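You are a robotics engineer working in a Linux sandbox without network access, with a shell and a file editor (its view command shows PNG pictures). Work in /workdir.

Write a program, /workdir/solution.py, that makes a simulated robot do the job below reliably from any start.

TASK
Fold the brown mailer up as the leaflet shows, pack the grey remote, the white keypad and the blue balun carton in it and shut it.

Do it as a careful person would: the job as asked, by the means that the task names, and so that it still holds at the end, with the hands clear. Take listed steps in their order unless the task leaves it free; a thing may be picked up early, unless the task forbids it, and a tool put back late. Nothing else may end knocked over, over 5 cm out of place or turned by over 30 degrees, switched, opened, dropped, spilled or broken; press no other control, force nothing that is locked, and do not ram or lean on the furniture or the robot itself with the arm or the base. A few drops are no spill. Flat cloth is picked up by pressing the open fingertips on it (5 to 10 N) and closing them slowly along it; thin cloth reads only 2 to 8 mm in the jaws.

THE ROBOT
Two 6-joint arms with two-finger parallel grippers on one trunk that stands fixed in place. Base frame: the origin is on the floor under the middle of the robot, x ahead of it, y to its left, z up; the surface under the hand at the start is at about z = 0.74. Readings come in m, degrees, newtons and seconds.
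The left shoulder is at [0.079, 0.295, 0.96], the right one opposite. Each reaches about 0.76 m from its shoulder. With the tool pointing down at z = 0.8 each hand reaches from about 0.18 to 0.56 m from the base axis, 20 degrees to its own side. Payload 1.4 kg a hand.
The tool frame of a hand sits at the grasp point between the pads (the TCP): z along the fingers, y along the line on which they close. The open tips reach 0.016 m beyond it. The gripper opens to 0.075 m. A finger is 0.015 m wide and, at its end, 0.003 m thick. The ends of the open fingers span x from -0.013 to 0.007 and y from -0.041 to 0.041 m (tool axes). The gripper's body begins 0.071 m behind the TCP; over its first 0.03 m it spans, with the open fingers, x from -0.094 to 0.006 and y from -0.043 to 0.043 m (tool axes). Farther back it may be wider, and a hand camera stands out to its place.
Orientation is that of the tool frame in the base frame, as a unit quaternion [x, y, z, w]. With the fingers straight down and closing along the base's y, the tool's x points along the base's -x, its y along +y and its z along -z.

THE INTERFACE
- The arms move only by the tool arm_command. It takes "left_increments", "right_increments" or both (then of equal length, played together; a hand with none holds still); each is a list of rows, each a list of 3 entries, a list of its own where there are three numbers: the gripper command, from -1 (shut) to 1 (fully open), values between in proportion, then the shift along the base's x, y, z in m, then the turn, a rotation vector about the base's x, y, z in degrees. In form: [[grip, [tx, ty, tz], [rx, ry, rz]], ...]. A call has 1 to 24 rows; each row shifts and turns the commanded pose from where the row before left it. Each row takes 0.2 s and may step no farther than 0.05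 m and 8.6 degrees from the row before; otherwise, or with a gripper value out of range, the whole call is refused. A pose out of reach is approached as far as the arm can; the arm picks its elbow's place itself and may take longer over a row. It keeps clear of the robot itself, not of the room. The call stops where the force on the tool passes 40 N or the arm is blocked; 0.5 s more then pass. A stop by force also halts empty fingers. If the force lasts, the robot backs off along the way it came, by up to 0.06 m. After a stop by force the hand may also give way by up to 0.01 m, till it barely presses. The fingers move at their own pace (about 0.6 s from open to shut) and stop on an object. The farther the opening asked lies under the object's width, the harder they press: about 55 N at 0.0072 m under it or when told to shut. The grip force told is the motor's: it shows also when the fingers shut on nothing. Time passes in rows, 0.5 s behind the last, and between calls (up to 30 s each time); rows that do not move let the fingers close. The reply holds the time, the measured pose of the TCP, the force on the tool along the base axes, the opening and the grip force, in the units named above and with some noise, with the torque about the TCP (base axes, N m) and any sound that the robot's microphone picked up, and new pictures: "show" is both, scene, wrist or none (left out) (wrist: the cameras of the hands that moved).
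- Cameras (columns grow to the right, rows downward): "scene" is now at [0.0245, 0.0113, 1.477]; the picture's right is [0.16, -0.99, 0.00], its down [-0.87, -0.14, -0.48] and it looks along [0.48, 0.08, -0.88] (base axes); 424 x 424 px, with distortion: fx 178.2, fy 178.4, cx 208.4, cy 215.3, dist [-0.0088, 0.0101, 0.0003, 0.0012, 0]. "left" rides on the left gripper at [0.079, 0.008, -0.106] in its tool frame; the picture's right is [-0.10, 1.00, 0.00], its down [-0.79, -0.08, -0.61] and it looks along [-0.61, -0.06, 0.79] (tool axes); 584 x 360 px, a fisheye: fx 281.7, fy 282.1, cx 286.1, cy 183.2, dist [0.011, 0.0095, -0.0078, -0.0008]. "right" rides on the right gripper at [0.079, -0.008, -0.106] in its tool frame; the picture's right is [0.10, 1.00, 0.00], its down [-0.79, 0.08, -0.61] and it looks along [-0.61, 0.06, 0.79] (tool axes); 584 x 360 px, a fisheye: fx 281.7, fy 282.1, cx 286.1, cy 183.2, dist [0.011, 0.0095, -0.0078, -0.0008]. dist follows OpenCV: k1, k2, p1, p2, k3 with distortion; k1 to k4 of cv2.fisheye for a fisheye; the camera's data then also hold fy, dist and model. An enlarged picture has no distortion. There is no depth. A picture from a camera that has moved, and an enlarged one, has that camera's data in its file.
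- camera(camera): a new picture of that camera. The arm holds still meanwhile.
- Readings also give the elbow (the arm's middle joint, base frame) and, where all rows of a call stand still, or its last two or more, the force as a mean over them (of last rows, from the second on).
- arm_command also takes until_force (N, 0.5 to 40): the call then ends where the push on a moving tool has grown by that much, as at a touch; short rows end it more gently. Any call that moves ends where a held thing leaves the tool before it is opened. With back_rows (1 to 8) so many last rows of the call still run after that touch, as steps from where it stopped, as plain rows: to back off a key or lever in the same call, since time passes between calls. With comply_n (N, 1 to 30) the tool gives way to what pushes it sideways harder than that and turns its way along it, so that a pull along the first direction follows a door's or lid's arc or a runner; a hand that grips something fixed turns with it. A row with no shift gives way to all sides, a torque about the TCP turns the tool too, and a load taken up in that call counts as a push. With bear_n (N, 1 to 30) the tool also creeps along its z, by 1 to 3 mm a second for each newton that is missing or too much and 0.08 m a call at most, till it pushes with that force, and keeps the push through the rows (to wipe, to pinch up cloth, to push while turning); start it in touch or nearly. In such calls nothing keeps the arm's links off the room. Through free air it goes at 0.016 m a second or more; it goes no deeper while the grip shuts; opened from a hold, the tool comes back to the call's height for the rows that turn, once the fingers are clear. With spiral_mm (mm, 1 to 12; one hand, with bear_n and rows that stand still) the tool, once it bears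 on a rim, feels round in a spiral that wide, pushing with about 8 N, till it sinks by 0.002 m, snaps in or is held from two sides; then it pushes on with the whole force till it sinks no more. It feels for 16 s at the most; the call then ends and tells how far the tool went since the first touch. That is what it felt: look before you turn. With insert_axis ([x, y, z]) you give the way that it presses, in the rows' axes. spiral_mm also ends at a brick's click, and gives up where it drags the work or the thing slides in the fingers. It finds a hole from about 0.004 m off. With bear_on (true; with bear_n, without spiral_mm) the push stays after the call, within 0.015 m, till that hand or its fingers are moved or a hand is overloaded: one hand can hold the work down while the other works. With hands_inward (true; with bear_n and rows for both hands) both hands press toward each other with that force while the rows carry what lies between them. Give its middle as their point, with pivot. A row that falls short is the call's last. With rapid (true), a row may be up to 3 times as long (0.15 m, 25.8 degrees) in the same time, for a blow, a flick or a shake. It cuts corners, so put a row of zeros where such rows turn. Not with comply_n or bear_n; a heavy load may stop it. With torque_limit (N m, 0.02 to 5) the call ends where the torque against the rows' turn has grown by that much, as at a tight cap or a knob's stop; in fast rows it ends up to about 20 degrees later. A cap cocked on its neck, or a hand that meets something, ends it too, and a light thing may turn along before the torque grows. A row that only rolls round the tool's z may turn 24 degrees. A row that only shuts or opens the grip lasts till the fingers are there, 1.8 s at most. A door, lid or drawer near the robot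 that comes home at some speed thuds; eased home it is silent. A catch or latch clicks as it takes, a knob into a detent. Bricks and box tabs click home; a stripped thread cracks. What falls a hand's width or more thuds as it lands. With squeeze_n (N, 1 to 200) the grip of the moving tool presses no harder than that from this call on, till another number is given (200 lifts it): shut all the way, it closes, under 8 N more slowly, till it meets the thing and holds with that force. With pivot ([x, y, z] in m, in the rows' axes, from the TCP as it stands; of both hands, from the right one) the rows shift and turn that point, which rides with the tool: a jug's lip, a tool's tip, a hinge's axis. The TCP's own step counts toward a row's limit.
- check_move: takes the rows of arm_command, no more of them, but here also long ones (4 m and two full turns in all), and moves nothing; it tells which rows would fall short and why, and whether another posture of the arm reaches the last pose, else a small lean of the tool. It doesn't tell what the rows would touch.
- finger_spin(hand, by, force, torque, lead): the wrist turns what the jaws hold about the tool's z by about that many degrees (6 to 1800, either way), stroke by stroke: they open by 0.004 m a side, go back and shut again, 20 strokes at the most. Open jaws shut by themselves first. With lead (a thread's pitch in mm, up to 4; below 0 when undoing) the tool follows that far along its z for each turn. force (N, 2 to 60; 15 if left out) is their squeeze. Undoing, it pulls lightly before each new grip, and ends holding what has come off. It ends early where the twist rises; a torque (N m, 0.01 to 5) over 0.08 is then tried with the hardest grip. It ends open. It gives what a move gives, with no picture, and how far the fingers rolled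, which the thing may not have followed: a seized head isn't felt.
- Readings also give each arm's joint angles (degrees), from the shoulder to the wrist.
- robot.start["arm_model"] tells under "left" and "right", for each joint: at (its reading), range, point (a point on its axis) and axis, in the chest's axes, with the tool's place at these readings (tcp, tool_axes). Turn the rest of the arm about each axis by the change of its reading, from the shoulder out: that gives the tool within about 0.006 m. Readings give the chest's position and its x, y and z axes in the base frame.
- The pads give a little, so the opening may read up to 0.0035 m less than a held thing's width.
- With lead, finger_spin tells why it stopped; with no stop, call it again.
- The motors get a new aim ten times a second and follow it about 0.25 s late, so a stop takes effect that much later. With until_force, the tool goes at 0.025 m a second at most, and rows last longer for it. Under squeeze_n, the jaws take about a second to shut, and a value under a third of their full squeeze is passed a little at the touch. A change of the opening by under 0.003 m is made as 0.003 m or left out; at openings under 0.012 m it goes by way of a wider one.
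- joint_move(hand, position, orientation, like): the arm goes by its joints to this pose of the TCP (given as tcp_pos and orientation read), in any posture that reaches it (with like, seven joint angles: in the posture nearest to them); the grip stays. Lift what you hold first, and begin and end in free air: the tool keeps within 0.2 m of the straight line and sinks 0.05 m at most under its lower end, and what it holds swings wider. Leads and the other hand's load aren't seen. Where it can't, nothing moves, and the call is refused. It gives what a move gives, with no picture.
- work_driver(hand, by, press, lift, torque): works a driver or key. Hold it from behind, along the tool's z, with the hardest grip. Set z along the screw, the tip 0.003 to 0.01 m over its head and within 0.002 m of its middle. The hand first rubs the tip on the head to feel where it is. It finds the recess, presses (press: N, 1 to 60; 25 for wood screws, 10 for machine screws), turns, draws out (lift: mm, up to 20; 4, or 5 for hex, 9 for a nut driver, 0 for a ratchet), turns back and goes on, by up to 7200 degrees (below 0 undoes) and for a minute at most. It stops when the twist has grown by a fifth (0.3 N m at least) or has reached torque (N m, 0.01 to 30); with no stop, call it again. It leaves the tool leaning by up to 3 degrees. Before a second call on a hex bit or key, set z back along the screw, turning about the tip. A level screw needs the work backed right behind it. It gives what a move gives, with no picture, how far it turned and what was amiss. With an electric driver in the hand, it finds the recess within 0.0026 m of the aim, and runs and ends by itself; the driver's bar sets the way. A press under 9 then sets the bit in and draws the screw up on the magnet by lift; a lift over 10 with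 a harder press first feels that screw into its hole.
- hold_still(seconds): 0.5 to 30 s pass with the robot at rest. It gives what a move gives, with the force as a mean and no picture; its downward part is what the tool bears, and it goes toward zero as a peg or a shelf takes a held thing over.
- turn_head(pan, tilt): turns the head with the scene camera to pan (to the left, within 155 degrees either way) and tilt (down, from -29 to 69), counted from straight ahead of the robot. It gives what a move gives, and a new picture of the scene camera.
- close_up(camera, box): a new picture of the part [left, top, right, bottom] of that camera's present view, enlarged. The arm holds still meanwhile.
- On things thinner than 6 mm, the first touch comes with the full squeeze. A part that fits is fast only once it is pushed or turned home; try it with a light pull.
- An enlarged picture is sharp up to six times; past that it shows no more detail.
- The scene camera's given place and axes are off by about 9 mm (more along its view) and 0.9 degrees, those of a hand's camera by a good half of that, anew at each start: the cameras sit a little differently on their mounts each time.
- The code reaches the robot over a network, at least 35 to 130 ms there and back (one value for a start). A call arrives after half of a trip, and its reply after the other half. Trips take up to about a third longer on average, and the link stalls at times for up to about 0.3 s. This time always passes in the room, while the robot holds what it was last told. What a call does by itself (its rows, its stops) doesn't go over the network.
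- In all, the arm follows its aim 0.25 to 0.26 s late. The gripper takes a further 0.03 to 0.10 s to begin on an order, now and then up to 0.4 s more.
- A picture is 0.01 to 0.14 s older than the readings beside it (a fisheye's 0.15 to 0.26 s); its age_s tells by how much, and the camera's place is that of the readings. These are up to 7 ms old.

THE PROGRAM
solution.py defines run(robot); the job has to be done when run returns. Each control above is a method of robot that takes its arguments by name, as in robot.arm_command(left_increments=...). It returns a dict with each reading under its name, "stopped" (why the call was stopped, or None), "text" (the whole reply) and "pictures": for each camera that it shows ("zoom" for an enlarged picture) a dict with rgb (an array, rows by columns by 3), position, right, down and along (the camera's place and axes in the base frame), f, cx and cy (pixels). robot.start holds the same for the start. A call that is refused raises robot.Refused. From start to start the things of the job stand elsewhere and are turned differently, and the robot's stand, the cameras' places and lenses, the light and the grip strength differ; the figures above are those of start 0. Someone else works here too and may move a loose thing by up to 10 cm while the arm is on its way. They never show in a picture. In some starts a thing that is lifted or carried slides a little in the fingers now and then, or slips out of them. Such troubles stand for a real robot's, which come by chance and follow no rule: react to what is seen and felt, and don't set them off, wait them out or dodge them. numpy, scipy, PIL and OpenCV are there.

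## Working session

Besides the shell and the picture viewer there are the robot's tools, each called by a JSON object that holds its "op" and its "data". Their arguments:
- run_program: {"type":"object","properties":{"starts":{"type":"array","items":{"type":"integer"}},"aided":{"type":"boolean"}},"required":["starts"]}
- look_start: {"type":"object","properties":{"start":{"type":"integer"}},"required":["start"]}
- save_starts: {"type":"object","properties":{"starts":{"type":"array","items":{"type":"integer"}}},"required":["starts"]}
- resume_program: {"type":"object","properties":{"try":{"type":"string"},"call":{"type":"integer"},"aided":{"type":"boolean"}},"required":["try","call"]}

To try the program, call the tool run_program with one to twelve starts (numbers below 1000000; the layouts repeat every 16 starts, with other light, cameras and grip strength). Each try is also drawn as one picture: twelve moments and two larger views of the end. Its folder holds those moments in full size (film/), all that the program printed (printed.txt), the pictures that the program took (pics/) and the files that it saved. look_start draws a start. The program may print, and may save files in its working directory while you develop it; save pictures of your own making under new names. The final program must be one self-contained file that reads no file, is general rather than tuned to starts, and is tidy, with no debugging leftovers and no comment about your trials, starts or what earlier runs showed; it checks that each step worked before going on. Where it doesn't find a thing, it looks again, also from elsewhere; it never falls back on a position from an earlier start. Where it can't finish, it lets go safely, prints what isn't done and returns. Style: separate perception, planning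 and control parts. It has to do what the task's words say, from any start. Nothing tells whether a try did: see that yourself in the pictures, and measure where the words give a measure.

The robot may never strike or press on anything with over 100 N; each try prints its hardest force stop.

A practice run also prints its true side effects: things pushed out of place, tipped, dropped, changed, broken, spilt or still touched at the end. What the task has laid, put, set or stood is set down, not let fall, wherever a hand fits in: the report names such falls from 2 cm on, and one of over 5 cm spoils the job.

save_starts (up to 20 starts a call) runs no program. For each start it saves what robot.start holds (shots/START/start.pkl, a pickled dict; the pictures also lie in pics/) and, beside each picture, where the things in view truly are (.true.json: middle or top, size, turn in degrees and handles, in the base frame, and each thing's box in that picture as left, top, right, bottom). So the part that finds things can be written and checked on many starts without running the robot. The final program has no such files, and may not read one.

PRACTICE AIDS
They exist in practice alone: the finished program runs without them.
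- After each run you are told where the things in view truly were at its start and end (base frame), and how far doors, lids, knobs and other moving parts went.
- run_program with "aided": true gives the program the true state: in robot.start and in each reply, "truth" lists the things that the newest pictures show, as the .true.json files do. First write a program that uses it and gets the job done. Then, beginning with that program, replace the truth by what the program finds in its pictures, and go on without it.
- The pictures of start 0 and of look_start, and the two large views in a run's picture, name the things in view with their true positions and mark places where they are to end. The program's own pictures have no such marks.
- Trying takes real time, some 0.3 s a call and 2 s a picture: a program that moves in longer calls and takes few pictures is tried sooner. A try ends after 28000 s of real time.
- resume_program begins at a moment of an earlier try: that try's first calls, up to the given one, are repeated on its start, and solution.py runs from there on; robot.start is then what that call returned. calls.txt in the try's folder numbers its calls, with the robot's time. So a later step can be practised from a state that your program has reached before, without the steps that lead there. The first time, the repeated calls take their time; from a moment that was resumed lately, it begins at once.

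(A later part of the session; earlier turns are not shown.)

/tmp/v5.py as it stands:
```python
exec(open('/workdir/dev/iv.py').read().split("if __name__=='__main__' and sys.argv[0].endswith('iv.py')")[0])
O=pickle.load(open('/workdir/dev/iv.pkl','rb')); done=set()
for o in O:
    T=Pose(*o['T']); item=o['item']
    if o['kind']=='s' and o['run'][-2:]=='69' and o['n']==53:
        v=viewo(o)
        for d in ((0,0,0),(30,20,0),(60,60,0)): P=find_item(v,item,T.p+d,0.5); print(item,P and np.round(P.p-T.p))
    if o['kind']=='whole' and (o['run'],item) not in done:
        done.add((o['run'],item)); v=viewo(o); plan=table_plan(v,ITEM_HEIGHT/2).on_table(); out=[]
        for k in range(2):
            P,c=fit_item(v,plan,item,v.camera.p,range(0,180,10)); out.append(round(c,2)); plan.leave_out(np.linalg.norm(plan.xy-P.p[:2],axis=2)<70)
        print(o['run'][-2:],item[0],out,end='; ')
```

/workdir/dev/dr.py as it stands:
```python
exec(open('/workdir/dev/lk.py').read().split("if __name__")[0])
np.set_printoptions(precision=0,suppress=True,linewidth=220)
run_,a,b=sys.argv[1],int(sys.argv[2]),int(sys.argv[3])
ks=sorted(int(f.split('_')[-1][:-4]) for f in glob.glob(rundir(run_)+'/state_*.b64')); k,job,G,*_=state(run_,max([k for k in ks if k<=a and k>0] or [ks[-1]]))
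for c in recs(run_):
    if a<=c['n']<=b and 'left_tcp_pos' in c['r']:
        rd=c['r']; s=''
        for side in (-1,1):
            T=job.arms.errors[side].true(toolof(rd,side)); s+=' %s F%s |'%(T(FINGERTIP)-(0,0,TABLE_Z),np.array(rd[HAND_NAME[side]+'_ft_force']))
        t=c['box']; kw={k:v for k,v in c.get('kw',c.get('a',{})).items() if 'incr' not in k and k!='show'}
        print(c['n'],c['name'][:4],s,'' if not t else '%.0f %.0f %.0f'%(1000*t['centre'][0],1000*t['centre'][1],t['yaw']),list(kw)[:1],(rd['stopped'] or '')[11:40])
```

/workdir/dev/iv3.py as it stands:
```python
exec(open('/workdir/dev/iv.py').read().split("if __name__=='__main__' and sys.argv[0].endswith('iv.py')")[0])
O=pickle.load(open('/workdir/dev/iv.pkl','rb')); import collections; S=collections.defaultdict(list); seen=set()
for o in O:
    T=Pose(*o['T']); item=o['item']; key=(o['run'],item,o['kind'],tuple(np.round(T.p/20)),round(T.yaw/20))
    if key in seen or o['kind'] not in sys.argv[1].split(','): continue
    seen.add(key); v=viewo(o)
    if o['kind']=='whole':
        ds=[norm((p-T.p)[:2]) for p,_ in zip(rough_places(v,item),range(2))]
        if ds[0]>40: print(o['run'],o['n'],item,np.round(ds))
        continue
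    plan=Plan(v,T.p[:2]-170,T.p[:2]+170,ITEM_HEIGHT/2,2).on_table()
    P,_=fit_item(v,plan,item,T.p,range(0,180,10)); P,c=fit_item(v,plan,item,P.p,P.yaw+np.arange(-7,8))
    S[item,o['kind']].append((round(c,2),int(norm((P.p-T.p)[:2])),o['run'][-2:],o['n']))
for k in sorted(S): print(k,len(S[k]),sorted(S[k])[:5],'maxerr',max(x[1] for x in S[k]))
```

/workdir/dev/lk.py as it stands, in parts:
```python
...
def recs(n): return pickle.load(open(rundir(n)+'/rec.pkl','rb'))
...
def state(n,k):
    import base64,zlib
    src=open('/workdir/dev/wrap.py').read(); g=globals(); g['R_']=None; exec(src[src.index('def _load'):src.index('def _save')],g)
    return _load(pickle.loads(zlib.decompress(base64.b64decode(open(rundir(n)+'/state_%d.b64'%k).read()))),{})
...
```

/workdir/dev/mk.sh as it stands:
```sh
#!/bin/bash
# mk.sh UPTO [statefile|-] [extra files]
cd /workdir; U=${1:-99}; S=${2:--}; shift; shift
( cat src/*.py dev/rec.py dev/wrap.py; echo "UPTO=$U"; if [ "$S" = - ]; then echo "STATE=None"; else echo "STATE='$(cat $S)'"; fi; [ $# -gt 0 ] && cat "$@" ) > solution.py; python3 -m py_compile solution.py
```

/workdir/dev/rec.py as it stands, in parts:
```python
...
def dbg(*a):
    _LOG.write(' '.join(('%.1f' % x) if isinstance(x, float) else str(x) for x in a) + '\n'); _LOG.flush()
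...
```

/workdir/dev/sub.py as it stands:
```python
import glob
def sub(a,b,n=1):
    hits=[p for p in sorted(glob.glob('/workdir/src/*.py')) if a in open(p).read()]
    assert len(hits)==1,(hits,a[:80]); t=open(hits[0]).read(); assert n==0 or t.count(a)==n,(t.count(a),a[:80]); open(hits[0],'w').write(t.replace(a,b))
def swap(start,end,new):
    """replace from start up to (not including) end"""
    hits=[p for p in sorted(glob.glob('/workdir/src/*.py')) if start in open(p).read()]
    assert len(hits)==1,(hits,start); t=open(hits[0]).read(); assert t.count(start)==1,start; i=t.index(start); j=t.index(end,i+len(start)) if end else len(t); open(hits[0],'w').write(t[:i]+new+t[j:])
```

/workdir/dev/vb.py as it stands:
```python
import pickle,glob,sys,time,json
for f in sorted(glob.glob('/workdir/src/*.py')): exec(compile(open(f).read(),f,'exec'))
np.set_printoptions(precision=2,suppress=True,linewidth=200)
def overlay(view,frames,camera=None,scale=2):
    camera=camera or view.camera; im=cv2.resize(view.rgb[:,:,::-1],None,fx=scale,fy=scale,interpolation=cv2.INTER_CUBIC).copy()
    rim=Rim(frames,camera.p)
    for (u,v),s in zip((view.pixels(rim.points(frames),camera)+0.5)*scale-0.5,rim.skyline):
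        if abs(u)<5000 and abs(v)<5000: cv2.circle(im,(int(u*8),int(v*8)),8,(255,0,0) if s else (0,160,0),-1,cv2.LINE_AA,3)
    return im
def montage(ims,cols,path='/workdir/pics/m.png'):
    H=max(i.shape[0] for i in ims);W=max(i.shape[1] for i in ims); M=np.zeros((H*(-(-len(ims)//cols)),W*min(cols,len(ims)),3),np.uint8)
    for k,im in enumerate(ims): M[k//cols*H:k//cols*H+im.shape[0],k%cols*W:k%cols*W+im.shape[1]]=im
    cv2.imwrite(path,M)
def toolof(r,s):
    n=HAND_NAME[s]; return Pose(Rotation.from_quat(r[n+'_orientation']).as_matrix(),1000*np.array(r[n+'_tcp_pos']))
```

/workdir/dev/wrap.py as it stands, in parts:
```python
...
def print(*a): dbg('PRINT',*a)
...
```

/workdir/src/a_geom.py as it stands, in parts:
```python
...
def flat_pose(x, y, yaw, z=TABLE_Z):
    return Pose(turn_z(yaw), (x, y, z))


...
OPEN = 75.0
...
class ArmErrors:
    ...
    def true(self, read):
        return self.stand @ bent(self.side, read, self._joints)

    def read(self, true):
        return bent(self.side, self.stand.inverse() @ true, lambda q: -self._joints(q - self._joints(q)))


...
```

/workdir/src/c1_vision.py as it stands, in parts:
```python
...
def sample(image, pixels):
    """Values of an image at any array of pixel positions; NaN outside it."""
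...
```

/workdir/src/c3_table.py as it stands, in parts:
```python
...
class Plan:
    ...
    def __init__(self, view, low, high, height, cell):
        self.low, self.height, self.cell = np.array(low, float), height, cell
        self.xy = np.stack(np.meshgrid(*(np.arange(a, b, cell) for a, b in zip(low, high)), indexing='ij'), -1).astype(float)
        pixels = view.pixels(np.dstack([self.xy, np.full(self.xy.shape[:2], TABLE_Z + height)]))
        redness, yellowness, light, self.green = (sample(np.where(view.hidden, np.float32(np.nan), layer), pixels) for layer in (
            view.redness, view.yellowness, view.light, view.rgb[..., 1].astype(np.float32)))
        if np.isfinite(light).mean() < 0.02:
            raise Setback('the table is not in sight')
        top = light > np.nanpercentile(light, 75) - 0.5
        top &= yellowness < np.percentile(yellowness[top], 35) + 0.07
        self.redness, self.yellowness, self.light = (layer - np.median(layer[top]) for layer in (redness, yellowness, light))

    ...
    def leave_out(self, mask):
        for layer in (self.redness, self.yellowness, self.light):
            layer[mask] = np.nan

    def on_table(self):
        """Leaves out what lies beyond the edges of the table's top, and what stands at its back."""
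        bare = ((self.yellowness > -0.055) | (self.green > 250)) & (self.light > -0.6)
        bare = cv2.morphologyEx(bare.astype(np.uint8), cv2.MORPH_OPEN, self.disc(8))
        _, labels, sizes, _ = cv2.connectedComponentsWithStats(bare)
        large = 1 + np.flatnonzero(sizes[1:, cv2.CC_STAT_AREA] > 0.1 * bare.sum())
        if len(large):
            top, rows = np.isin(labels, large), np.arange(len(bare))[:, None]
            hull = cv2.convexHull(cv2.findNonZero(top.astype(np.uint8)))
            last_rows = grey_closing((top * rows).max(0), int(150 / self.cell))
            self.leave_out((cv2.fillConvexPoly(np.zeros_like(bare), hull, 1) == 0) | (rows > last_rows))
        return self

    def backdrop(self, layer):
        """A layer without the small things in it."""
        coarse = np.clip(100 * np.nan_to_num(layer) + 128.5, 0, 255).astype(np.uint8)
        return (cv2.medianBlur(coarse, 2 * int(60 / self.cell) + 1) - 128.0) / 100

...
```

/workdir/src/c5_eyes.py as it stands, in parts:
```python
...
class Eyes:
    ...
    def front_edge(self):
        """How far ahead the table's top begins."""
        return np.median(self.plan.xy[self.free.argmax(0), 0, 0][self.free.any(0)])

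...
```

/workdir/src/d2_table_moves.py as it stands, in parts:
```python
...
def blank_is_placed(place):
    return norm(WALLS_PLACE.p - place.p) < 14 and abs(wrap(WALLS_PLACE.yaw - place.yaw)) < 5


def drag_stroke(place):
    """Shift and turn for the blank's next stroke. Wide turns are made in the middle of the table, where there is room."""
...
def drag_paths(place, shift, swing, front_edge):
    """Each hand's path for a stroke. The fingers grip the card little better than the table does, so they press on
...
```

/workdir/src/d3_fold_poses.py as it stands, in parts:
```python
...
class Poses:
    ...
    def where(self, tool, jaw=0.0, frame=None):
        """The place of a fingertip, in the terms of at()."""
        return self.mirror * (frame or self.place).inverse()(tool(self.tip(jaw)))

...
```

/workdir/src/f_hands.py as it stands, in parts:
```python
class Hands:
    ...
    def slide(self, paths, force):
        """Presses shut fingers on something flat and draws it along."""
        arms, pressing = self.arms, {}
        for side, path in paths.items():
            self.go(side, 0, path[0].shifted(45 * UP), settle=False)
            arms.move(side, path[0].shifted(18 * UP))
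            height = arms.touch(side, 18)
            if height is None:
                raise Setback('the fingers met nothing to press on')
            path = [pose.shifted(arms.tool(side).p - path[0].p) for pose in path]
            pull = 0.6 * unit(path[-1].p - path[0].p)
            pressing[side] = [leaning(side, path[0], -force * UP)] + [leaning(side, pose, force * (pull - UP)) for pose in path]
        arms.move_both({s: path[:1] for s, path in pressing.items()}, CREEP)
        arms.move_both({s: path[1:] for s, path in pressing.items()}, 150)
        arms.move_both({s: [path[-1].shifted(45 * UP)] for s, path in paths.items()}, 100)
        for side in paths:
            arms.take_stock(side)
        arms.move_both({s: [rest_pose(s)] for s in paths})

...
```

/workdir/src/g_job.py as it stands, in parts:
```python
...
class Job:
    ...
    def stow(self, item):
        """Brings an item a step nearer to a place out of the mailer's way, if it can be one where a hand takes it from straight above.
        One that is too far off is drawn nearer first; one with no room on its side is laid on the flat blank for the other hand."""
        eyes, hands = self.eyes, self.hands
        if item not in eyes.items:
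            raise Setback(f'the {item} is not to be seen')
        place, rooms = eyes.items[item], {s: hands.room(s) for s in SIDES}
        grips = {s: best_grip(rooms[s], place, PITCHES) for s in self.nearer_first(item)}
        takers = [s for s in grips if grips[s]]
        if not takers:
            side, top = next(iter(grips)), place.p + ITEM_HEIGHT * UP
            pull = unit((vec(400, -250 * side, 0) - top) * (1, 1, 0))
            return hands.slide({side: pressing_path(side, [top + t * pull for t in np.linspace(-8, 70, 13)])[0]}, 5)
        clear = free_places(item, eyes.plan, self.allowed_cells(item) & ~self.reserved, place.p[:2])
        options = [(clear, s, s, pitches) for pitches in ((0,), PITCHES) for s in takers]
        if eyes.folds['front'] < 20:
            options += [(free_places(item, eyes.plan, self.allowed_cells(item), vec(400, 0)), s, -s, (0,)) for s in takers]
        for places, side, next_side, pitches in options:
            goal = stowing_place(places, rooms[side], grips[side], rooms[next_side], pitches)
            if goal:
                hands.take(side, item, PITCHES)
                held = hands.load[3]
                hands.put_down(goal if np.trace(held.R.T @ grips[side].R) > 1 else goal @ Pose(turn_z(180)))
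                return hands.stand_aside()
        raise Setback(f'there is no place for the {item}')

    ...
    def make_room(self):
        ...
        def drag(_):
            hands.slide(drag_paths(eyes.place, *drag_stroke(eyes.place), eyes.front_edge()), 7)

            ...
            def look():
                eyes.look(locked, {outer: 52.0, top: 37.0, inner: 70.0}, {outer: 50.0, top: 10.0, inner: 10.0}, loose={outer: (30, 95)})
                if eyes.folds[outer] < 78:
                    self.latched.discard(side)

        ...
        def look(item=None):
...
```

View /workdir/pics/m.png

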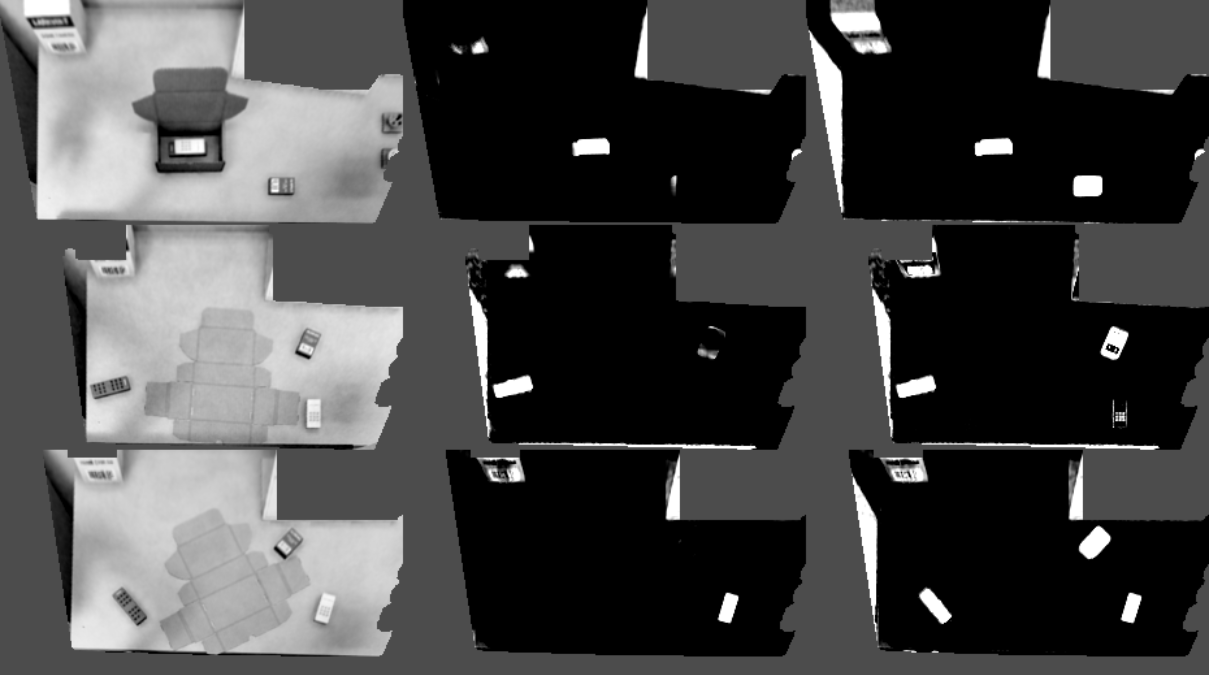

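```bash
cd /workdir && cat > /tmp/e6.py <<'EOF'
exec(open('/workdir/dev/sub.py').read())
swap("        if len(large):\n            top, rows","    def backdrop(","""        bay = int(150 / self.cell)
        top = np.pad(np.isin(labels, large), bay).astype(np.uint8)
        self.leave_out(grey_closing(top, (bay, bay))[bay:-bay, bay:-bay] == 0)
        return self

""")
EOF
python3 /tmp/e6.py; python3 dev/iv3.py s,w,low,whole; python3 /tmp/v5.py
```

```text
094_start65 417 remote [506. 435.]
094_start65 439 keypad [360. 405.]
094_start65 462 balun carton [714. 657.]
094_start66 659 remote [635. 325.]
094_start66 683 keypad [562. 640.]
094_start66 704 balun carton [239. 239.]
094_start68 643 remote [576. 495.]
094_start68 668 keypad [305. 533.]
094_start68 691 balun carton [719. 718.]
094_start70 536 remote [599. 524.]
094_start70 561 keypad [639. 532.]
094_start70 584 balun carton [594. 594.]
('balun carton', 'low') 4 [(0.39, 32, '79', 64), (0.79, 4, '75', 67), (0.85, 4, '74', 94), (0.87, 4, '73', 67)] maxerr 32
('balun carton', 's') 29 [(0.88, 2, '74', 109), (0.89, 0, '75', 54), (0.89, 2, '66', 252), (0.89, 2, '68', 51), (0.9, 0, '64', 251)] maxerr 6
('balun carton', 'w') 14 [(0.0, 184, '70', 79), (0.82, 2, '66', 230), (0.83, 1, '66', 255), (0.84, 1, '66', 687), (0.84, 2, '70', 565)] maxerr 184
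('keypad', 'low') 9 [(0.31, 48, '75', 218), (0.35, 7, '77', 121), (0.4, 7, '69', 103), (0.4, 48, '75', 120), (0.46, 2, '77', 93)] maxerr 48
('keypad', 's') 25 [(0.74, 0, '66', 142), (0.74, 2, '75', 106), (0.74, 4, '65', 50), (0.74, 4, '73', 53), (0.75, 0, '75', 134)] maxerr 6
('keypad', 'w') 17 [(0.79, 2, '65', 422), (0.79, 2, '69', 93), (0.81, 4, '64', 212), (0.81, 10, '77', 111), (0.82, 2, '75', 138)] maxerr 10
('remote', 'low') 16 [(0.41, 4, '79', 92), (0.55, 41, '78', 309), (0.71, 42, '74', 121), (0.75, 4, '78', 129), (0.76, 4, '77', 66)] maxerr 42
('remote', 's') 35 [(0.81, 2, '76', 194), (0.82, 2, '73', 107), (0.84, 2, '64', 49), (0.84, 2, '76', 52), (0.84, 4, '77', 52)] maxerr 4
('remote', 'w') 25 [(0.57, 6, '78', 92), (0.76, 6, '66', 71), (0.89, 0, '76', 152), (0.9, 1, '78', 296), (0.9, 2, '76', 57)] maxerr 7
64 r [0.86, 0.15]; 64 k [0.93, 0.45]; 64 b [0.61, 0.0]; 67 r [0.86, 0.5]; 67 k [0.9, 0.3]; 67 b [0.54, 0.0]; 65 r [0.85, 0.62]; 65 k [0.87, 0.63]; 65 b [0.64, 0.0]; 66 r [0.86, 0.15]; 66 k [0.9, 0.42]; 66 b [0.56, 0.0]; 68 r [0.84, 0.68]; 68 k [0.88, 0.37]; 68 b [0.56, 0.0]; 70 r [0.85, 0.4]; 70 k [0.88, 0.29]; 70 b [0.5, 0.0]; 73 r [0.87, 0.18]; 73 k [0.89, 0.31]; 73 b [0.58, 0.0]; 74 r [0.85, 0.25]; 74 k [0.9, 0.53]; 74 b [0.62, 0.0]; 71 r [0.89, 0.62]; 71 k [0.87, 0.21]; 71 b [0.56, 0.0]; 69 r [0.87, 0.71]; 69 k [0.87, 0.21]; 69 b [0.64, 0.0]; keypad [ 0. -0.  0.]
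keypad [ 0. -0.  0.]
keypad [ 0. -0.  0.]
78 r [0.87, 0.15]; 78 k [0.88, 0.18]; 78 b [0.6, 0.0]; 77 r [0.86, 0.43]; 77 k [0.89, 0.55]; 77 b [0.59, 0.0]; 75 r [0.86, 0.08]; 75 k [0.89, 0.53]; 75 b [0.59, 0.0]; 76 r [0.87, 0.06]; 76 k [0.89, 0.63]; 76 b [0.61, 0.0]; 79 r [0.88, 0.18]; 79 k [0.89, 0.33]; 79 b [0.55, 0.0]; 
```

```bash
cd /workdir && cat > /tmp/e7.py <<'EOF'
exec(open('/workdir/dev/sub.py').read())
sub("        top = np.pad(np.isin(labels, large), bay).astype(np.uint8)","        top = np.pad(np.isin(labels, large) | self.hidden, bay).astype(np.uint8)")
sub("""        if np.isfinite(light).mean() < 0.02:""","""        self.hidden = sample(view.hidden.astype(np.float32), pixels) > 0
        if np.isfinite(light).mean() < 0.02:""")
EOF
python3 /tmp/e7.py; python3 dev/iv3.py s,w,low; python3 /tmp/v5.py | grep -o "[0-9]* [rk] \[[0-9.]*, 0.[6-9][0-9]*" | tr '\n' ';'; dev/mk.sh 2 runs/095_start69/state_118.b64
```

```text
('balun carton', 'low') 4 [(0.79, 4, '75', 67), (0.79, 4, '79', 64), (0.85, 4, '74', 94), (0.87, 4, '73', 67)] maxerr 4
('balun carton', 's') 29 [(0.88, 2, '74', 109), (0.89, 0, '75', 54), (0.89, 2, '66', 252), (0.89, 2, '68', 51), (0.9, 0, '64', 251)] maxerr 6
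('balun carton', 'w') 14 [(0.0, 133, '70', 79), (0.82, 2, '66', 230), (0.83, 1, '66', 255), (0.84, 1, '66', 687), (0.84, 2, '70', 565)] maxerr 133
('keypad', 'low') 9 [(0.23, 43, '75', 218), (0.35, 7, '77', 121), (0.4, 7, '69', 103), (0.4, 48, '75', 120), (0.46, 2, '77', 93)] maxerr 48
('keypad', 's') 25 [(0.74, 0, '66', 142), (0.74, 2, '75', 106), (0.74, 4, '65', 50), (0.74, 4, '73', 53), (0.75, 0, '75', 134)] maxerr 6
('keypad', 'w') 17 [(0.79, 2, '65', 422), (0.79, 2, '69', 93), (0.81, 4, '64', 212), (0.81, 10, '77', 111), (0.82, 2, '75', 138)] maxerr 10
('remote', 'low') 16 [(0.76, 4, '77', 66), (0.8, 2, '76', 64), (0.82, 2, '79', 92), (0.84, 1, '74', 149), (0.84, 1, '78', 157)] maxerr 6
('remote', 's') 35 [(0.81, 2, '76', 194), (0.82, 2, '73', 107), (0.84, 2, '64', 49), (0.84, 2, '76', 52), (0.84, 4, '77', 52)] maxerr 4
('remote', 'w') 25 [(0.57, 6, '78', 92), (0.76, 6, '66', 71), (0.89, 0, '76', 152), (0.9, 1, '78', 296), (0.9, 2, '76', 57)] maxerr 7
65 r [0.85, 0.62;65 k [0.87, 0.63;68 r [0.84, 0.68;71 r [0.89, 0.62;69 r [0.87, 0.71;76 k [0.89, 0.63;
```

{"op": "resume_program", "data": {"try": "095_start69", "call": 118, "aided": true}}

```text
start 69: the program ran to its end; ended at 301 s after 91 calls; force stops 0; side effects: none; picture: runs/097_start69/film.png
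truly, at the start (base frame, m): brown mailer middle [0.373, -0.006, 0.741], turned -83.0 degrees; grey remote middle [0.339, 0.347, 0.748], turned -123.0 degrees; brown mailer inside top [0.377, -0.005, 0.743], turned -83.0 degrees; white keypad middle [0.512, -0.228, 0.748], turned -46.0 degrees; blue balun carton middle [0.475, -0.409, 0.748], turned -29.0 degrees; brown mailer right inner wall middle [0.398, -0.209, 0.741], turned to 0.0 degrees (shut 90.0, open 0.0); brown mailer right wall top middle [0.393, -0.173, 0.741], turned to 0.0 degrees (shut 90.0, open 0.0); brown mailer right front ear middle [0.3, -0.136, 0.741], turned to -0.0 degrees (shut 90.0, open 0.0); brown mailer right outer wall middle [0.389, -0.137, 0.741], turned to -0.0 degrees (shut 90.0, open 0.0); brown mailer left front ear middle [0.27, 0.103, 0.741], turned to -0.0 degrees (shut 90.0, open 0.0); brown mailer left outer wall middle [0.357, 0.125, 0.741], turned to -0.0 degrees (shut 90.0, open 0.0); brown mailer front wall middle [0.284, -0.017, 0.741], turned to 0.0 degrees (shut 90.0, open 0.0); brown mailer left wall top middle [0.352, 0.162, 0.741], turned to 0.0 degrees (shut 90.0, open 0.0); brown mailer right back ear middle [0.476, -0.114, 0.741], turned to 0.0 degrees (shut 90.0, open 0.0); brown mailer left inner wall middle [0.348, 0.198, 0.741], turned to 0.0 degrees (shut 90.0, open 0.0); brown mailer left back ear middle [0.446, 0.124, 0.741], turned to 0.0 degrees (shut 90.0, open 0.0)
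truly, at the end (base frame, m): brown mailer middle [0.438, 0.019, 0.741], turned -65.0 degrees; grey remote middle [0.339, 0.347, 0.748], turned -123.0 degrees; brown mailer inside top [0.442, 0.021, 0.743], turned -65.0 degrees; white keypad middle [0.562, -0.297, 0.748], turned 14.0 degrees; blue balun carton middle [0.475, -0.409, 0.748], turned -29.0 degrees; emitter middle [0.388, -0.63, 0.763], turned -90.0 degrees; ribbed block middle [0.388, -0.63, 0.748], turned -90.0 degrees; burnt emitter middle [0.498, -0.63, 0.763], turned -90.0 degrees; ribbed block middle [0.498, -0.63, 0.748], turned -90.0 degrees; brown mailer left inner wall middle [0.35, 0.204, 0.742], turned to 0.0 degrees (shut 90.0, open 0.0); brown mailer left wall top middle [0.366, 0.171, 0.742], turned to -0.0 degrees (shut 90.0, open 0.0); floodlight housing middle [0.388, -0.81, 0.779], turned -90.0 degrees; brown mailer left outer wall middle [0.382, 0.138, 0.742], turned to 0.0 degrees (shut 90.0, open 0.0); knurled bezel middle [0.528, -0.75, 0.756], turned -90.0 degrees; brown mailer right front ear middle [0.41, -0.128, 0.742], turned to 0.0 degrees (shut 90.0, open 0.0)
truly, parts that move: brown mailer right inner wall turns from 90 (shut) to 0 (open) degrees: 0 at the start, 0 to 0 on the way, 0 at the end; brown mailer right wall top turns from 90 (shut) to 0 (open) degrees: 0 at the start, 0 to 0.1 on the way, 0.1 at the end; brown mailer right front ear turns from 90 (shut) to 0 (open) degrees: -0 at the start, -0 to -0 on the way, 0 at the end; brown mailer right outer wall turns from 90 (shut) to 0 (open) degrees: -0 at the start, -0 to -0 on the way, 0 at the end; brown mailer left front ear turns from 90 (shut) to 0 (open) degrees: -0 at the start, -0 to -0 on the way, 0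 at the end; brown mailer left outer wall turns from 90 (shut) to 0 (open) degrees: -0 at the start, -0 to 0.1 on the way, 0 at the end; brown mailer front wall turns from 90 (shut) to 0 (open) degrees: 0 at the start, 0 to 0 on the way, 0 at the end; brown mailer left wall top turns from 90 (shut) to 0 (open) degrees: 0 at the start, -0.2 to 0 on the way, -0 at the end
DONE
```

```bash
cd /workdir && cut -c1-110 runs/097_start69/log.txt; cp runs/095_start69/state_54.b64 runs/097_start69/; python3 dev/dr.py 097_start69 119 160 | grep -v hold | cut -c1-120
```

```text
-- the blank in the middle #118
> slide  7 #118-128 t178 
  look #130  (395,43,-80) q0.98 err 1,-0,0.4 
> slide  7 #130-140 t198 
  look #142  (405,28,-75) q0.98 err 0,-1,-0.0 
> slide  7 #142-152 t217 
  look #154  (419,14,-70) q0.98 err -0,0,0.2 
> slide  7 #154-164 t236 
  look #166  (423,19,-70) q0.97 err -0,-0,-0.5 
> slide  7 #166-176 t256 
  look #178  (427,24,-69) q0.97 err -0,-1,0.2 
> slide  7 #178-188 t275 
  look #190  (432,13,-66) q0.97 err -0,-1,-0.4 
> slide  7 #190-200 t294 
  look #202  (437,17,-66) q0.97 err 0,-0,0.4 
  look #205  (437,17,-66) q0.97 err 0,-0,0.4 
DONE #209 t298 cpu17
119 arm_  [238. 478. 205.] F[-1. -1.  0.] | [ 393. -212.   49.] F[-4. -2.  1.] | 373 -6 -83 [] 
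120 arm_  [238. 478. 205.] F[-0. -1.  0.] | [ 390. -213.   21.] F[-2.  1.  3.] | 373 -6 -83 [] 
121 arm_  [238. 478. 205.] F[-1. -2. -0.] | [ 392. -212.    3.] F[5. 1. 3.] | 373 -6 -83 ['until_force'] row 6 (right ha
122 arm_  [538. 123.  48.] F[-8.  3.  0.] | [ 393. -213.    3.] F[2. 1. 4.] | 373 -6 -83 [] 
123 arm_  [534. 124.  22.] F[-1.  0.  2.] | [ 393. -212.    3.] F[2. 1. 3.] | 373 -6 -83 [] 
124 arm_  [537. 124.   5.] F[-9.  2.  1.] | [ 393. -212.    3.] F[-1. -0.  2.] | 373 -6 -83 ['until_force'] row 7 (left 
125 arm_  [536. 126.   4.] F[ 3. -2.  4.] | [ 392. -211.    3.] F[ 4. -0.  3.] | 373 -6 -83 [] 
126 arm_  [551. 191.   5.] F[ 5. -5.  6.] | [ 532. -173.    4.] F[-6. -2.  2.] | 396 44 -79 [] 
127 arm_  [549. 196.  45.] F[ 1. -1. -3.] | [ 525. -173.   49.] F[-0. -0. -4.] | 396 45 -79 [] 
128 arm_  [300. 327. 176.] F[3. 1. 0.] | [ 301. -330.  176.] F[3. 0. 0.] | 396 45 -79 [] 
131 arm_  [296. 327. 177.] F[-1.  0. -2.] | [332. -91.  48.] F[-4. -2.  0.] | 396 45 -79 [] 
132 arm_  [296. 327. 177.] F[-2. -1. -1.] | [327. -93.  22.] F[-1. -0.  2.] | 396 45 -79 [] 
133 arm_  [296. 327. 177.] F[-0.  0.  0.] | [328. -92.   2.] F[-1.  0.  3.] | 396 45 -79 ['until_force'] row 7 (right ha
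134 arm_  [354. 239.  51.] F[-4.  1.  1.] | [329. -92.   2.] F[0. 1. 2.] | 396 45 -79 [] 
135 arm_  [355. 239.  23.] F[ 0. -1.  2.] | [329. -92.   2.] F[1. 0. 2.] | 396 45 -79 [] 
136 arm_  [357. 240.   3.] F[ 4. -2.  2.] | [328. -92.   2.] F[ 1. -1.  2.] | 396 45 -79 ['until_force'] row 7 (left han
137 arm_  [356. 239.   3.] F[ 4. -1.  5.] | [328. -91.   2.] F[5. 3. 2.] | 396 45 -79 [] 
138 arm_  [348. 181.   5.] F[-4.  3.  2.] | [ 429. -138.    2.] F[-7. -3.  3.] | 407 30 -74 [] 
139 arm_  [353. 194.  50.] F[ 0. -0. -3.] | [ 425. -133.   48.] F[ 0.  0. -3.] | 407 30 -74 [] 
140 arm_  [295. 328. 173.] F[-0.  0. -3.] | [ 299. -332.  176.] F[3. 0. 1.] | 407 30 -74 [] 
143 arm_  [295. 328. 174.] F[ 0.  0. -2.] | [ 349. -112.   44.] F[-4. -3.  1.] | 407 30 -74 [] 
144 arm_  [295. 328. 174.] F[ 1.  1. -2.] | [ 346. -114.   21.] F[-1. -0.  1.] | 407 30 -74 [] 
145 arm_  [295. 328. 174.] F[-1.  0.  0.] | [ 347. -113.    2.] F[-4. -2.  0.] | 407 30 -74 ['until_force'] row 7 (right
146 arm_  [353. 220.  43.] F[-4.  1.  1.] | [ 348. -113.    2.] F[-4. -1.  1.] | 407 30 -74 [] 
147 arm_  [349. 223.  18.] F[-0. -1.  2.] | [ 348. -113.    2.] F[-4. -2.  2.] | 407 30 -74 [] 
148 arm_  [349. 223.   3.] F[ 4. -1.  1.] | [ 348. -113.    2.] F[-1. -0.  0.] | 407 30 -74 ['until_force'] row 6 (left 
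149 arm_  [349. 221.   3.] F[ 4. -1.  4.] | [ 348. -112.    2.] F[5. 2. 1.] | 407 30 -74 [] 
150 arm_  [345. 181.   4.] F[-4.  2.  2.] | [ 427. -138.    2.] F[-6. -2.  3.] | 420 16 -69 [] 
151 arm_  [350. 193.  49.] F[ 1. -1. -2.] | [ 423. -134.   49.] F[ 0.  0. -3.] | 420 16 -69 [] 
152 arm_  [297. 329. 177.] F[ 0. -0. -3.] | [ 304. -328.  175.] F[-0. -0. -3.] | 420 16 -69 [] 
155 arm_  [297. 329. 178.] F[ 1. -1. -2.] | [ 377. -130.   47.] F[-4. -2.  0.] | 420 16 -69 [] 
156 arm_  [297. 329. 178.] F[ 0. -1. -2.] | [ 376. -130.   20.] F[-3. -2.  2.] | 420 16 -69 [] 
157 arm_  [298. 329. 178.] F[0. 0. 0.] | [ 378. -130.    2.] F[0. 0. 2.] | 420 16 -69 ['until_force'] row 6 (right hand)
158 arm_  [461. 155.  51.] F[-4.  1.  0.] | [ 378. -130.    2.] F[-3. -1. -0.] | 420 16 -69 [] 
159 arm_  [458. 157.  25.] F[-1. -0.  2.] | [ 378. -130.    2.] F[-2. -1.  0.] | 420 16 -69 [] 
160 arm_  [460. 156.   3.] F[0. 0. 3.] | [ 378. -130.    2.] F[-0. -0. -1.] | 420 16 -69 ['until_force'] row 7 (left han
```

```bash
cd /workdir && sed -i 's/eyes.front_edge()), 7)/eyes.front_edge()), 16)/; ' src/g_job.py && sed -i 's/pull = 0.6 \* unit(path/pull = 0.4 * unit(path/' src/f_hands.py && cat > /tmp/x1.py <<'EOF'
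def body(job):
    eyes,hands=job.eyes,job.hands
    for k in range(4):
        if blank_is_placed(eyes.place): break
        dbg('ask',*drag_stroke(eyes.place)); hands.slide(drag_paths(eyes.place,*drag_stroke(eyes.place),eyes.front_edge()),16); eyes.look()
EOF
dev/mk.sh 2 runs/095_start69/state_118.b64 /tmp/x1.py
```

```text
(no output)
```

{"op": "resume_program", "data": {"try": "095_start69", "call": 118}}

```text
start 69: the program ran to its end; ended at 199 s after 23 calls; force stops 0; side effects: none; picture: runs/098_start69/film.png
truly, at the start (base frame, m): brown mailer middle [0.373, -0.006, 0.741], turned -83.0 degrees; grey remote middle [0.339, 0.347, 0.748], turned -123.0 degrees; brown mailer inside top [0.377, -0.005, 0.743], turned -83.0 degrees; white keypad middle [0.512, -0.228, 0.748], turned -46.0 degrees; blue balun carton middle [0.475, -0.409, 0.748], turned -29.0 degrees; brown mailer right inner wall middle [0.398, -0.209, 0.741], turned to 0.0 degrees (shut 90.0, open 0.0); brown mailer right wall top middle [0.393, -0.173, 0.741], turned to 0.0 degrees (shut 90.0, open 0.0); brown mailer right front ear middle [0.3, -0.136, 0.741], turned to -0.0 degrees (shut 90.0, open 0.0); brown mailer right outer wall middle [0.389, -0.137, 0.741], turned to -0.0 degrees (shut 90.0, open 0.0); brown mailer left front ear middle [0.27, 0.103, 0.741], turned to -0.0 degrees (shut 90.0, open 0.0); brown mailer left outer wall middle [0.357, 0.125, 0.741], turned to -0.0 degrees (shut 90.0, open 0.0); brown mailer front wall middle [0.284, -0.017, 0.741], turned to 0.0 degrees (shut 90.0, open 0.0); brown mailer left wall top middle [0.352, 0.162, 0.741], turned to 0.0 degrees (shut 90.0, open 0.0); brown mailer right back ear middle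 [0.476, -0.114, 0.741], turned to 0.0 degrees (shut 90.0, open 0.0); brown mailer left inner wall middle [0.348, 0.198, 0.741], turned to 0.0 degrees (shut 90.0, open 0.0); brown mailer left back ear middle [0.446, 0.124, 0.741], turned to 0.0 degrees (shut 90.0, open 0.0)
truly, at the end (base frame, m): brown mailer middle [0.443, 0.021, 0.742], turned -63.0 degrees; grey remote middle [0.339, 0.347, 0.748], turned -123.0 degrees; brown mailer inside top [0.447, 0.023, 0.743], turned -63.0 degrees; white keypad middle [0.562, -0.297, 0.748], turned 14.0 degrees; blue balun carton middle [0.475, -0.409, 0.748], turned -29.0 degrees; brown mailer left inner wall middle [0.349, 0.203, 0.742], turned to 0.0 degrees (shut 90.0, open 0.0); brown mailer left wall top middle [0.366, 0.171, 0.742], turned to 0.0 degrees (shut 90.0, open 0.0); brown mailer left outer wall middle [0.383, 0.138, 0.742], turned to 0.0 degrees (shut 90.0, open 0.0); brown mailer right front ear middle [0.419, -0.126, 0.742], turned to 0.0 degrees (shut 90.0, open 0.0); brown mailer left back ear middle [0.467, 0.168, 0.742], turned to 0.1 degrees (shut 90.0, open 0.0); brown mailer left front ear middle [0.309, 0.087, 0.742], turned to 0.0 degrees (shut 90.0, open 0.0); brown mailer right inner wall middle [0.537, -0.161, 0.742], turned to 0.0 degrees (shut 90.0, open 0.0); brown mailer left lid wing middle [0.55, 0.202, 0.741], turned to -0.0 degrees (shut 90.0, open 0.0); brown mailer right wall top middle [0.521, -0.129, 0.742], turned to -0.1 degrees (shut 90.0, open 0.0); emitter middle [0.388, -0.63, 0.763], turned -90.0 degrees; brown mailer right outer wall middle [0.504, -0.096, 0.742], turned to 0.0 degrees (shut 90.0, open 0.0)
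truly, parts that move: brown mailer right inner wall turns from 90 (shut) to 0 (open) degrees: 0 at the start, 0 to 0.1 on the way, 0 at the end; brown mailer right wall top turns from 90 (shut) to 0 (open) degrees: 0 at the start, -0.1 to 0 on the way, -0.1 at the end; brown mailer right front ear turns from 90 (shut) to 0 (open) degrees: -0 at the start, -0.1 to -0 on the way, 0 at the end; brown mailer right outer wall turns from 90 (shut) to 0 (open) degrees: -0 at the start, -0 to -0 on the way, 0 at the end; brown mailer left front ear turns from 90 (shut) to 0 (open) degrees: -0 at the start, -0 to -0 on the way, 0 at the end; brown mailer left outer wall turns from 90 (shut) to 0 (open) degrees: -0 at the start, -0 to -0 on the way, 0 at the end; brown mailer front wall turns from 90 (shut) to 0 (open) degrees: 0 at the start, 0 to 0 on the way, 0 at the end; brown mailer left wall top turns from 90 (shut) to 0 (open) degrees: 0 at the start, 0 to 0 on the way, 0 at the end
```

```bash
cd /workdir && cut -c1-110 runs/098_start69/log.txt; cp runs/095_start69/state_54.b64 runs/098_start69/; python3 dev/dr.py 098_start69 124 140 | grep -v "hold\|until" | cut -c1-90
```

```text
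ask [63.7 25.9  0. ] 19.4
> slide  16 #118-129 t180 
  look #130  (412,19,-73) q0.97 err -22,43,11.1 
ask [32.9 -0.5  0. ] 10.9
> slide  16 #130-140 t199 
  look #141  (442,19,-64) q0.97 err -18,73,20.3 
126 arm_  [538. 128.   3.] F[-6.  2. 10.] | [ 392. -212.    2.] F[0. 0. 9.] | 373 -6 -83 [
127 arm_  [552. 189.   3.] F[ 5. -8. 10.] | [ 521. -173.    2.] F[-8. -1.  8.] | 373 -6 -8
128 arm_  [546. 194.  45.] F[ 1.  0. -3.] | [ 526. -173.   49.] F[-0. -0. -3.] | 373 -6 -8
129 arm_  [302. 329. 176.] F[ 2. -0.  1.] | [ 300. -331.  175.] F[4. 0. 1.] | 373 -6 -83 [
131 arm_  [299. 330. 177.] F[ 3. -1. -0.] | [ 359. -121.   52.] F[-3. -2.  0.] | 373 -6 -8
132 arm_  [299. 330. 177.] F[ 3.  0. -0.] | [ 355. -123.   25.] F[-2. -0.  2.] | 373 -6 -8
134 arm_  [549. 179.  51.] F[-7.  1.  1.] | [ 357. -122.    2.] F[1. 1. 2.] | 373 -6 -83 [
135 arm_  [545. 180.  24.] F[-0.  0.  2.] | [ 357. -122.    2.] F[1. 1. 3.] | 373 -6 -83 [
137 arm_  [548. 179.   3.] F[-3.  0. 12.] | [ 357. -122.    1.] F[ 4.  1. 10.] | 373 -6 -8
138 arm_  [551. 201.   3.] F[-8. -2. 11.] | [ 420. -135.    1.] F[-8. -1.  6.] | 373 -6 -8
139 arm_  [549. 202.  46.] F[ 1.  0. -3.] | [ 424. -135.   48.] F[ 1.  0. -4.] | 373 -6 -8
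140 arm_  [299. 331. 176.] F[4. 1. 1.] | [ 299. -330.  170.] F[ 5. -0.  2.] | 373 -6 -83 [
```

```bash
cd /workdir && sed -i 's/eyes.front_edge()), 16)/eyes.front_edge()), 20)/; s/np.linspace(-8, 70, 13)\])\[0\]}, 5)/np.linspace(-8, 70, 13)])[0]}, 11)/' src/g_job.py; grep -h "peel" runs/09[15]_*/log.txt runs/094*/log.txt | awk '{print $3,$4,$NF}' | sort | uniq -c; sed -n '/front folded/,+8p' runs/095_start71/log.txt | head -12 | cut -c1-100; python3 dev/tr.py 095_start71 1 190 225 floor 1 front back | grep -v hold | cut -c1-120
```

```text
      5 2 15 False
      5 4 13 False
      7 4 13 True
      9 7 13 False
      2 7 13 True
-- the front folded #181
> press -1 back panel #181-189 t244 
  look #190  (442,14,-66) q0.94 err -1,0,0.1 
> peel 4 13 #190-199 t260 False
> peel 7 13 #199-206 t272 False
> peel 2 15 #206-215 t286 False
PRINT Setback, the front folded: the front edge slipped off the finger
> withdraw #215-218 t293 
  look #219  (444,13,-64) q0.93 err 0,-0,-0.6 front=1/0 back=1/0?
PRINT Setback, the front folded: the front edge slipped off the finger
> withdraw #256-259 t359 
  look #260  (449,12,-63) q0.92 err 0,-0,-0.7 front=1/-0 back=1/0?
191 arm_ [  41. -133.   49.] gap74 F [-1.  5. -1.] front=0 back=-0 box 448 19 -65  
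193 arm_ [  46. -135.   50.] gap74 F [-1.  2. -1.] front=0 back=-0 box 448 19 -65  
195 arm_ [  47. -138.   15.] gap74 F [ 0. -0.  2.] front=0 back=-0 box 448 19 -65  
196 arm_ [  46. -135.    1.] gap74 F [-1.  3.  4.] front=0 back=-0 box 448 19 -65 row 5 (right hand): the force on t 
197 arm_ [  49. -122.    1.] gap75 F [ 1. -8.  1.] front=-0 back=0 box 448 19 -65  
198 arm_ [ 50. -46. 125.] gap74 F [ 2. -7. -2.] front=-0 back=0 box 450 18 -64  
199 arm_ [ 51. -99. 144.] gap74 F [ 0.  5. -0.] front=-0 back=0 box 450 18 -64  
200 arm_ [  47. -138.   52.] gap74 F [ 1. -1.  2.] front=-0 back=0 box 450 18 -64  
202 arm_ [  47. -137.   17.] gap74 F [ 0. -0.  2.] front=-0 back=0 box 450 18 -64  
203 arm_ [  47. -133.    1.] gap74 F [-2.  5.  3.] front=-0 back=0 box 450 18 -64 row 6 (right hand): the force on t 
204 arm_ [  49. -119.    2.] gap75 F [ 1. -8.  2.] front=-0 back=0 box 450 18 -64  
205 arm_ [ 49. -46. 125.] gap74 F [ 1. -7. -1.] front=-0 back=0 box 450 18 -64  
206 arm_ [ 51. -96. 145.] gap74 F [0. 4. 1.] front=-0 back=0 box 450 18 -64  
207 arm_ [  46. -132.   52.] gap74 F [ 2. -5.  2.] front=-0 back=0 box 450 18 -64  
209 arm_ [  45. -133.   50.] gap74 F [ 2. -4.  1.] front=-0 back=0 box 450 18 -64  
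211 arm_ [  46. -140.   17.] gap74 F [ 1. -0.  2.] front=-0 back=0 box 450 18 -64  
212 arm_ [  44. -135.    1.] gap74 F [-0.  3.  3.] front=0 back=-0 box 450 18 -64 row 6 (right hand): the force on t 
213 arm_ [  44. -120.    1.] gap75 F [ 1. -9.  2.] front=0 back=-0 box 450 18 -64  
214 arm_ [ 42. -41. 123.] gap74 F [ 0. -9. -1.] front=0 back=0 box 451 18 -63  
215 arm_ [ 44. -97. 142.] gap74 F [-1.  5.  1.] front=0 back=0 box 451 18 -63  
216 arm_ [ 218. -257.  177.] gap74 F [2. 3. 0.] front=0 back=0 box 451 18 -63  
217 arm_ [ 218. -257.  177.] gap74 F [2. 3. 0.] front=0 back=0 box 450 19 -63  
218 arm_ [ 218. -257.  176.] gap74 F [2. 2. 0.] front=0 back?0 box 450 19 -63  
220 arm_ [ 218. -258.  176.] gap74 F [1. 2. 0.] front=0 back=0 box 450 19 -63  
221 arm_ [ 218. -258.  176.] gap74 F [ 1.  1. -1.] front=0 back=0 box 450 19 -63  
223 arm_ [ 218. -258.  177.] gap74 F [ 1.  2. -1.] front=0 back=0 box 450 19 -63  
224 arm_ [ 218. -257.  176.] gap74 F [0. 0. 0.] front=0 back=0 box 450 19 -63 row 8 (left hand): the force on th 
225 arm_ [ 217. -257.  176.] gap74 F [ 0. -0.  1.] front=0 back=-0 box 450 19 -63 row 3 (left hand): the force on th 
```

```bash
cd /workdir && cat > /tmp/p1.py <<'EOF'
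exec(open('/workdir/dev/lk.py').read().split("if __name__")[0])
import re
np.set_printoptions(precision=1,suppress=True,linewidth=200)
for d in sorted(glob.glob('/workdir/runs/09[145]_*')):
    run_=d.split('/')[-1]; t=open(d+'/log.txt').read(); ms=re.findall(r'> peel (\d+) (\d+) #(\d+)-(\d+) t\d+ (\w+)',t)
    if not ms: continue
    ks=sorted(int(f.split('_')[-1][:-4]) for f in glob.glob(d+'/state_*.b64')); k,job,G,*_=state(run_,max(k for k in ks if k<=int(ms[0][2]))); R=recs(run_)
    for tilt,f,a,b,ok in ms[:3]:
        cs=[c for c in R if int(a)<c['n']<=int(b) and c['name']=='arm_command']; i=max(j for j,c in enumerate(cs) if 'until_force' in c['kw']); s=''
        for c in cs[i:i+3]:
            bx=c['box']; P=G['gauge']@flat_pose(1000*bx['centre'][0],1000*bx['centre'][1],bx['yaw']) if not s else P
            T=job.arms.errors[1].true(toolof(c['r'],1)); Rl=P.R.T@T.R
            s+=' %s t%.0f F%s'%(Poses(1,P,{}).where(T,OPEN/2),np.degrees(np.arcsin(Rl[1,2])),np.round(P.R.T@c['r']['right_ft_force'])[1:].astype(int))
        print(run_[-2:],tilt,ok[0],s,'yaw',cs[i]['box']['yaw'],cs[i+2]['box']['yaw'])
EOF
python3 /tmp/p1.py
```

```text
64 7 F  [  45.2 -137.4    1.1] t6 F[-4  2] [  44.2 -120.5    1.7] t7 F[-8  2] [ 40.7 -44.3 126.1] t12 F[-7 -1] yaw -68.0 -68.0
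64 4 T  [  41.3 -135.     0.9] t4 F[2 2] [  42.5 -120.2    1.3] t3 F[-8  3] [ 43.9 -67.8 125.2] t4 F[-11   0] yaw -68.0 -67.0
65 7 F  [  47.4 -136.2   -0.4] t7 F[-4  2] [  49.7 -121.6   -0.1] t6 F[-7  2] [ 48.2 -48.1 123.9] t12 F[-6 -1] yaw -70.0 -69.0
65 4 T  [  41.9 -137.1   -0.4] t4 F[1 3] [  41.7 -121.2    0.6] t4 F[-7  3] [ 42.1 -66.6 122.5] t5 F[-11  -1] yaw -69.0 -68.0
66 7 F  [  45.9 -135.8   -8.1] t7 F[-1  3] [  46.  -129.5   -4.9] t4 F[-12   8] [ 46.7 -55.8 117.8] t12 F[-7  0] yaw -71.0 -71.0
66 4 T  [  44.1 -134.7   -4.8] t4 F[0 4] [  45.3 -122.4   -2. ] t3 F[-8  5] [ 48.8 -72.2 119.1] t4 F[-12   1] yaw -71.0 -70.0
67 7 T  [  46.4 -137.     0.7] t6 F[-4  1] [  46.3 -121.8    0.7] t7 F[-8  3] [ 47.7 -71.7 123.5] t7 F[-13   1] yaw -63.0 -62.0
68 7 T  [  46.6 -136.6   -0.9] t7 F[4 3] [  47.9 -120.4   -0.3] t6 F[-6  1] [ 52.  -68.  123.1] t7 F[-11   0] yaw -70.0 -69.0
70 7 F  [  43.3 -135.4    0.5] t6 F[-4  2] [  43.7 -121.8    1.2] t6 F[-8  2] [ 42.6 -48.9 125.9] t12 F[-8 -1] yaw -66.0 -66.0
70 4 T  [  39.7 -135.2    0.6] t4 F[-3  3] [  40.2 -121.     1.5] t4 F[-9  3] [ 40.4 -67.  122.9] t5 F[-11   0] yaw -66.0 -65.0
71 4 F  [  45.8 -134.9    0.8] t4 F[3 4] [  49.  -121.5    1.2] t3 F[-8  1] [ 49.7 -45.6 125. ] t9 F[-7 -2] yaw -65.0 -64.0
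71 7 F  [  42.2 -135.4    0.7] t7 F[5 3] [  44.9 -121.4    1.7] t6 F[-8  2] [ 46.3 -47.8 125.4] t12 F[-7 -1] yaw -64.0 -64.0
71 2 F  [  39.9 -137.3    0.8] t2 F[3 3] [  40.1 -121.7    1. ] t2 F[-9  2] [ 38.6 -43.2 122.9] t8 F[-9 -1] yaw -64.0 -63.0
73 4 T  [  45.5 -136.9   -1.6] t4 F[5 4] [  47.2 -124.    -1.6] t3 F[-8  2] [ 48.9 -72.9 122. ] t4 F[-11   1] yaw -65.0 -65.0
77 4 T  [  43.6 -133.1   -0. ] t4 F[-4  1] [  45.  -120.    -0.7] t3 F[-8  3] [ 46.9 -69.9 120.9] t4 F[-12   2] yaw -64.0 -63.0
79 4 T  [  43.8 -135.1    0.6] t4 F[0 4] [  44.3 -120.6    0.4] t4 F[-8  2] [ 47.3 -69.7 124. ] t4 F[-12   1] yaw -63.0 -63.0
```

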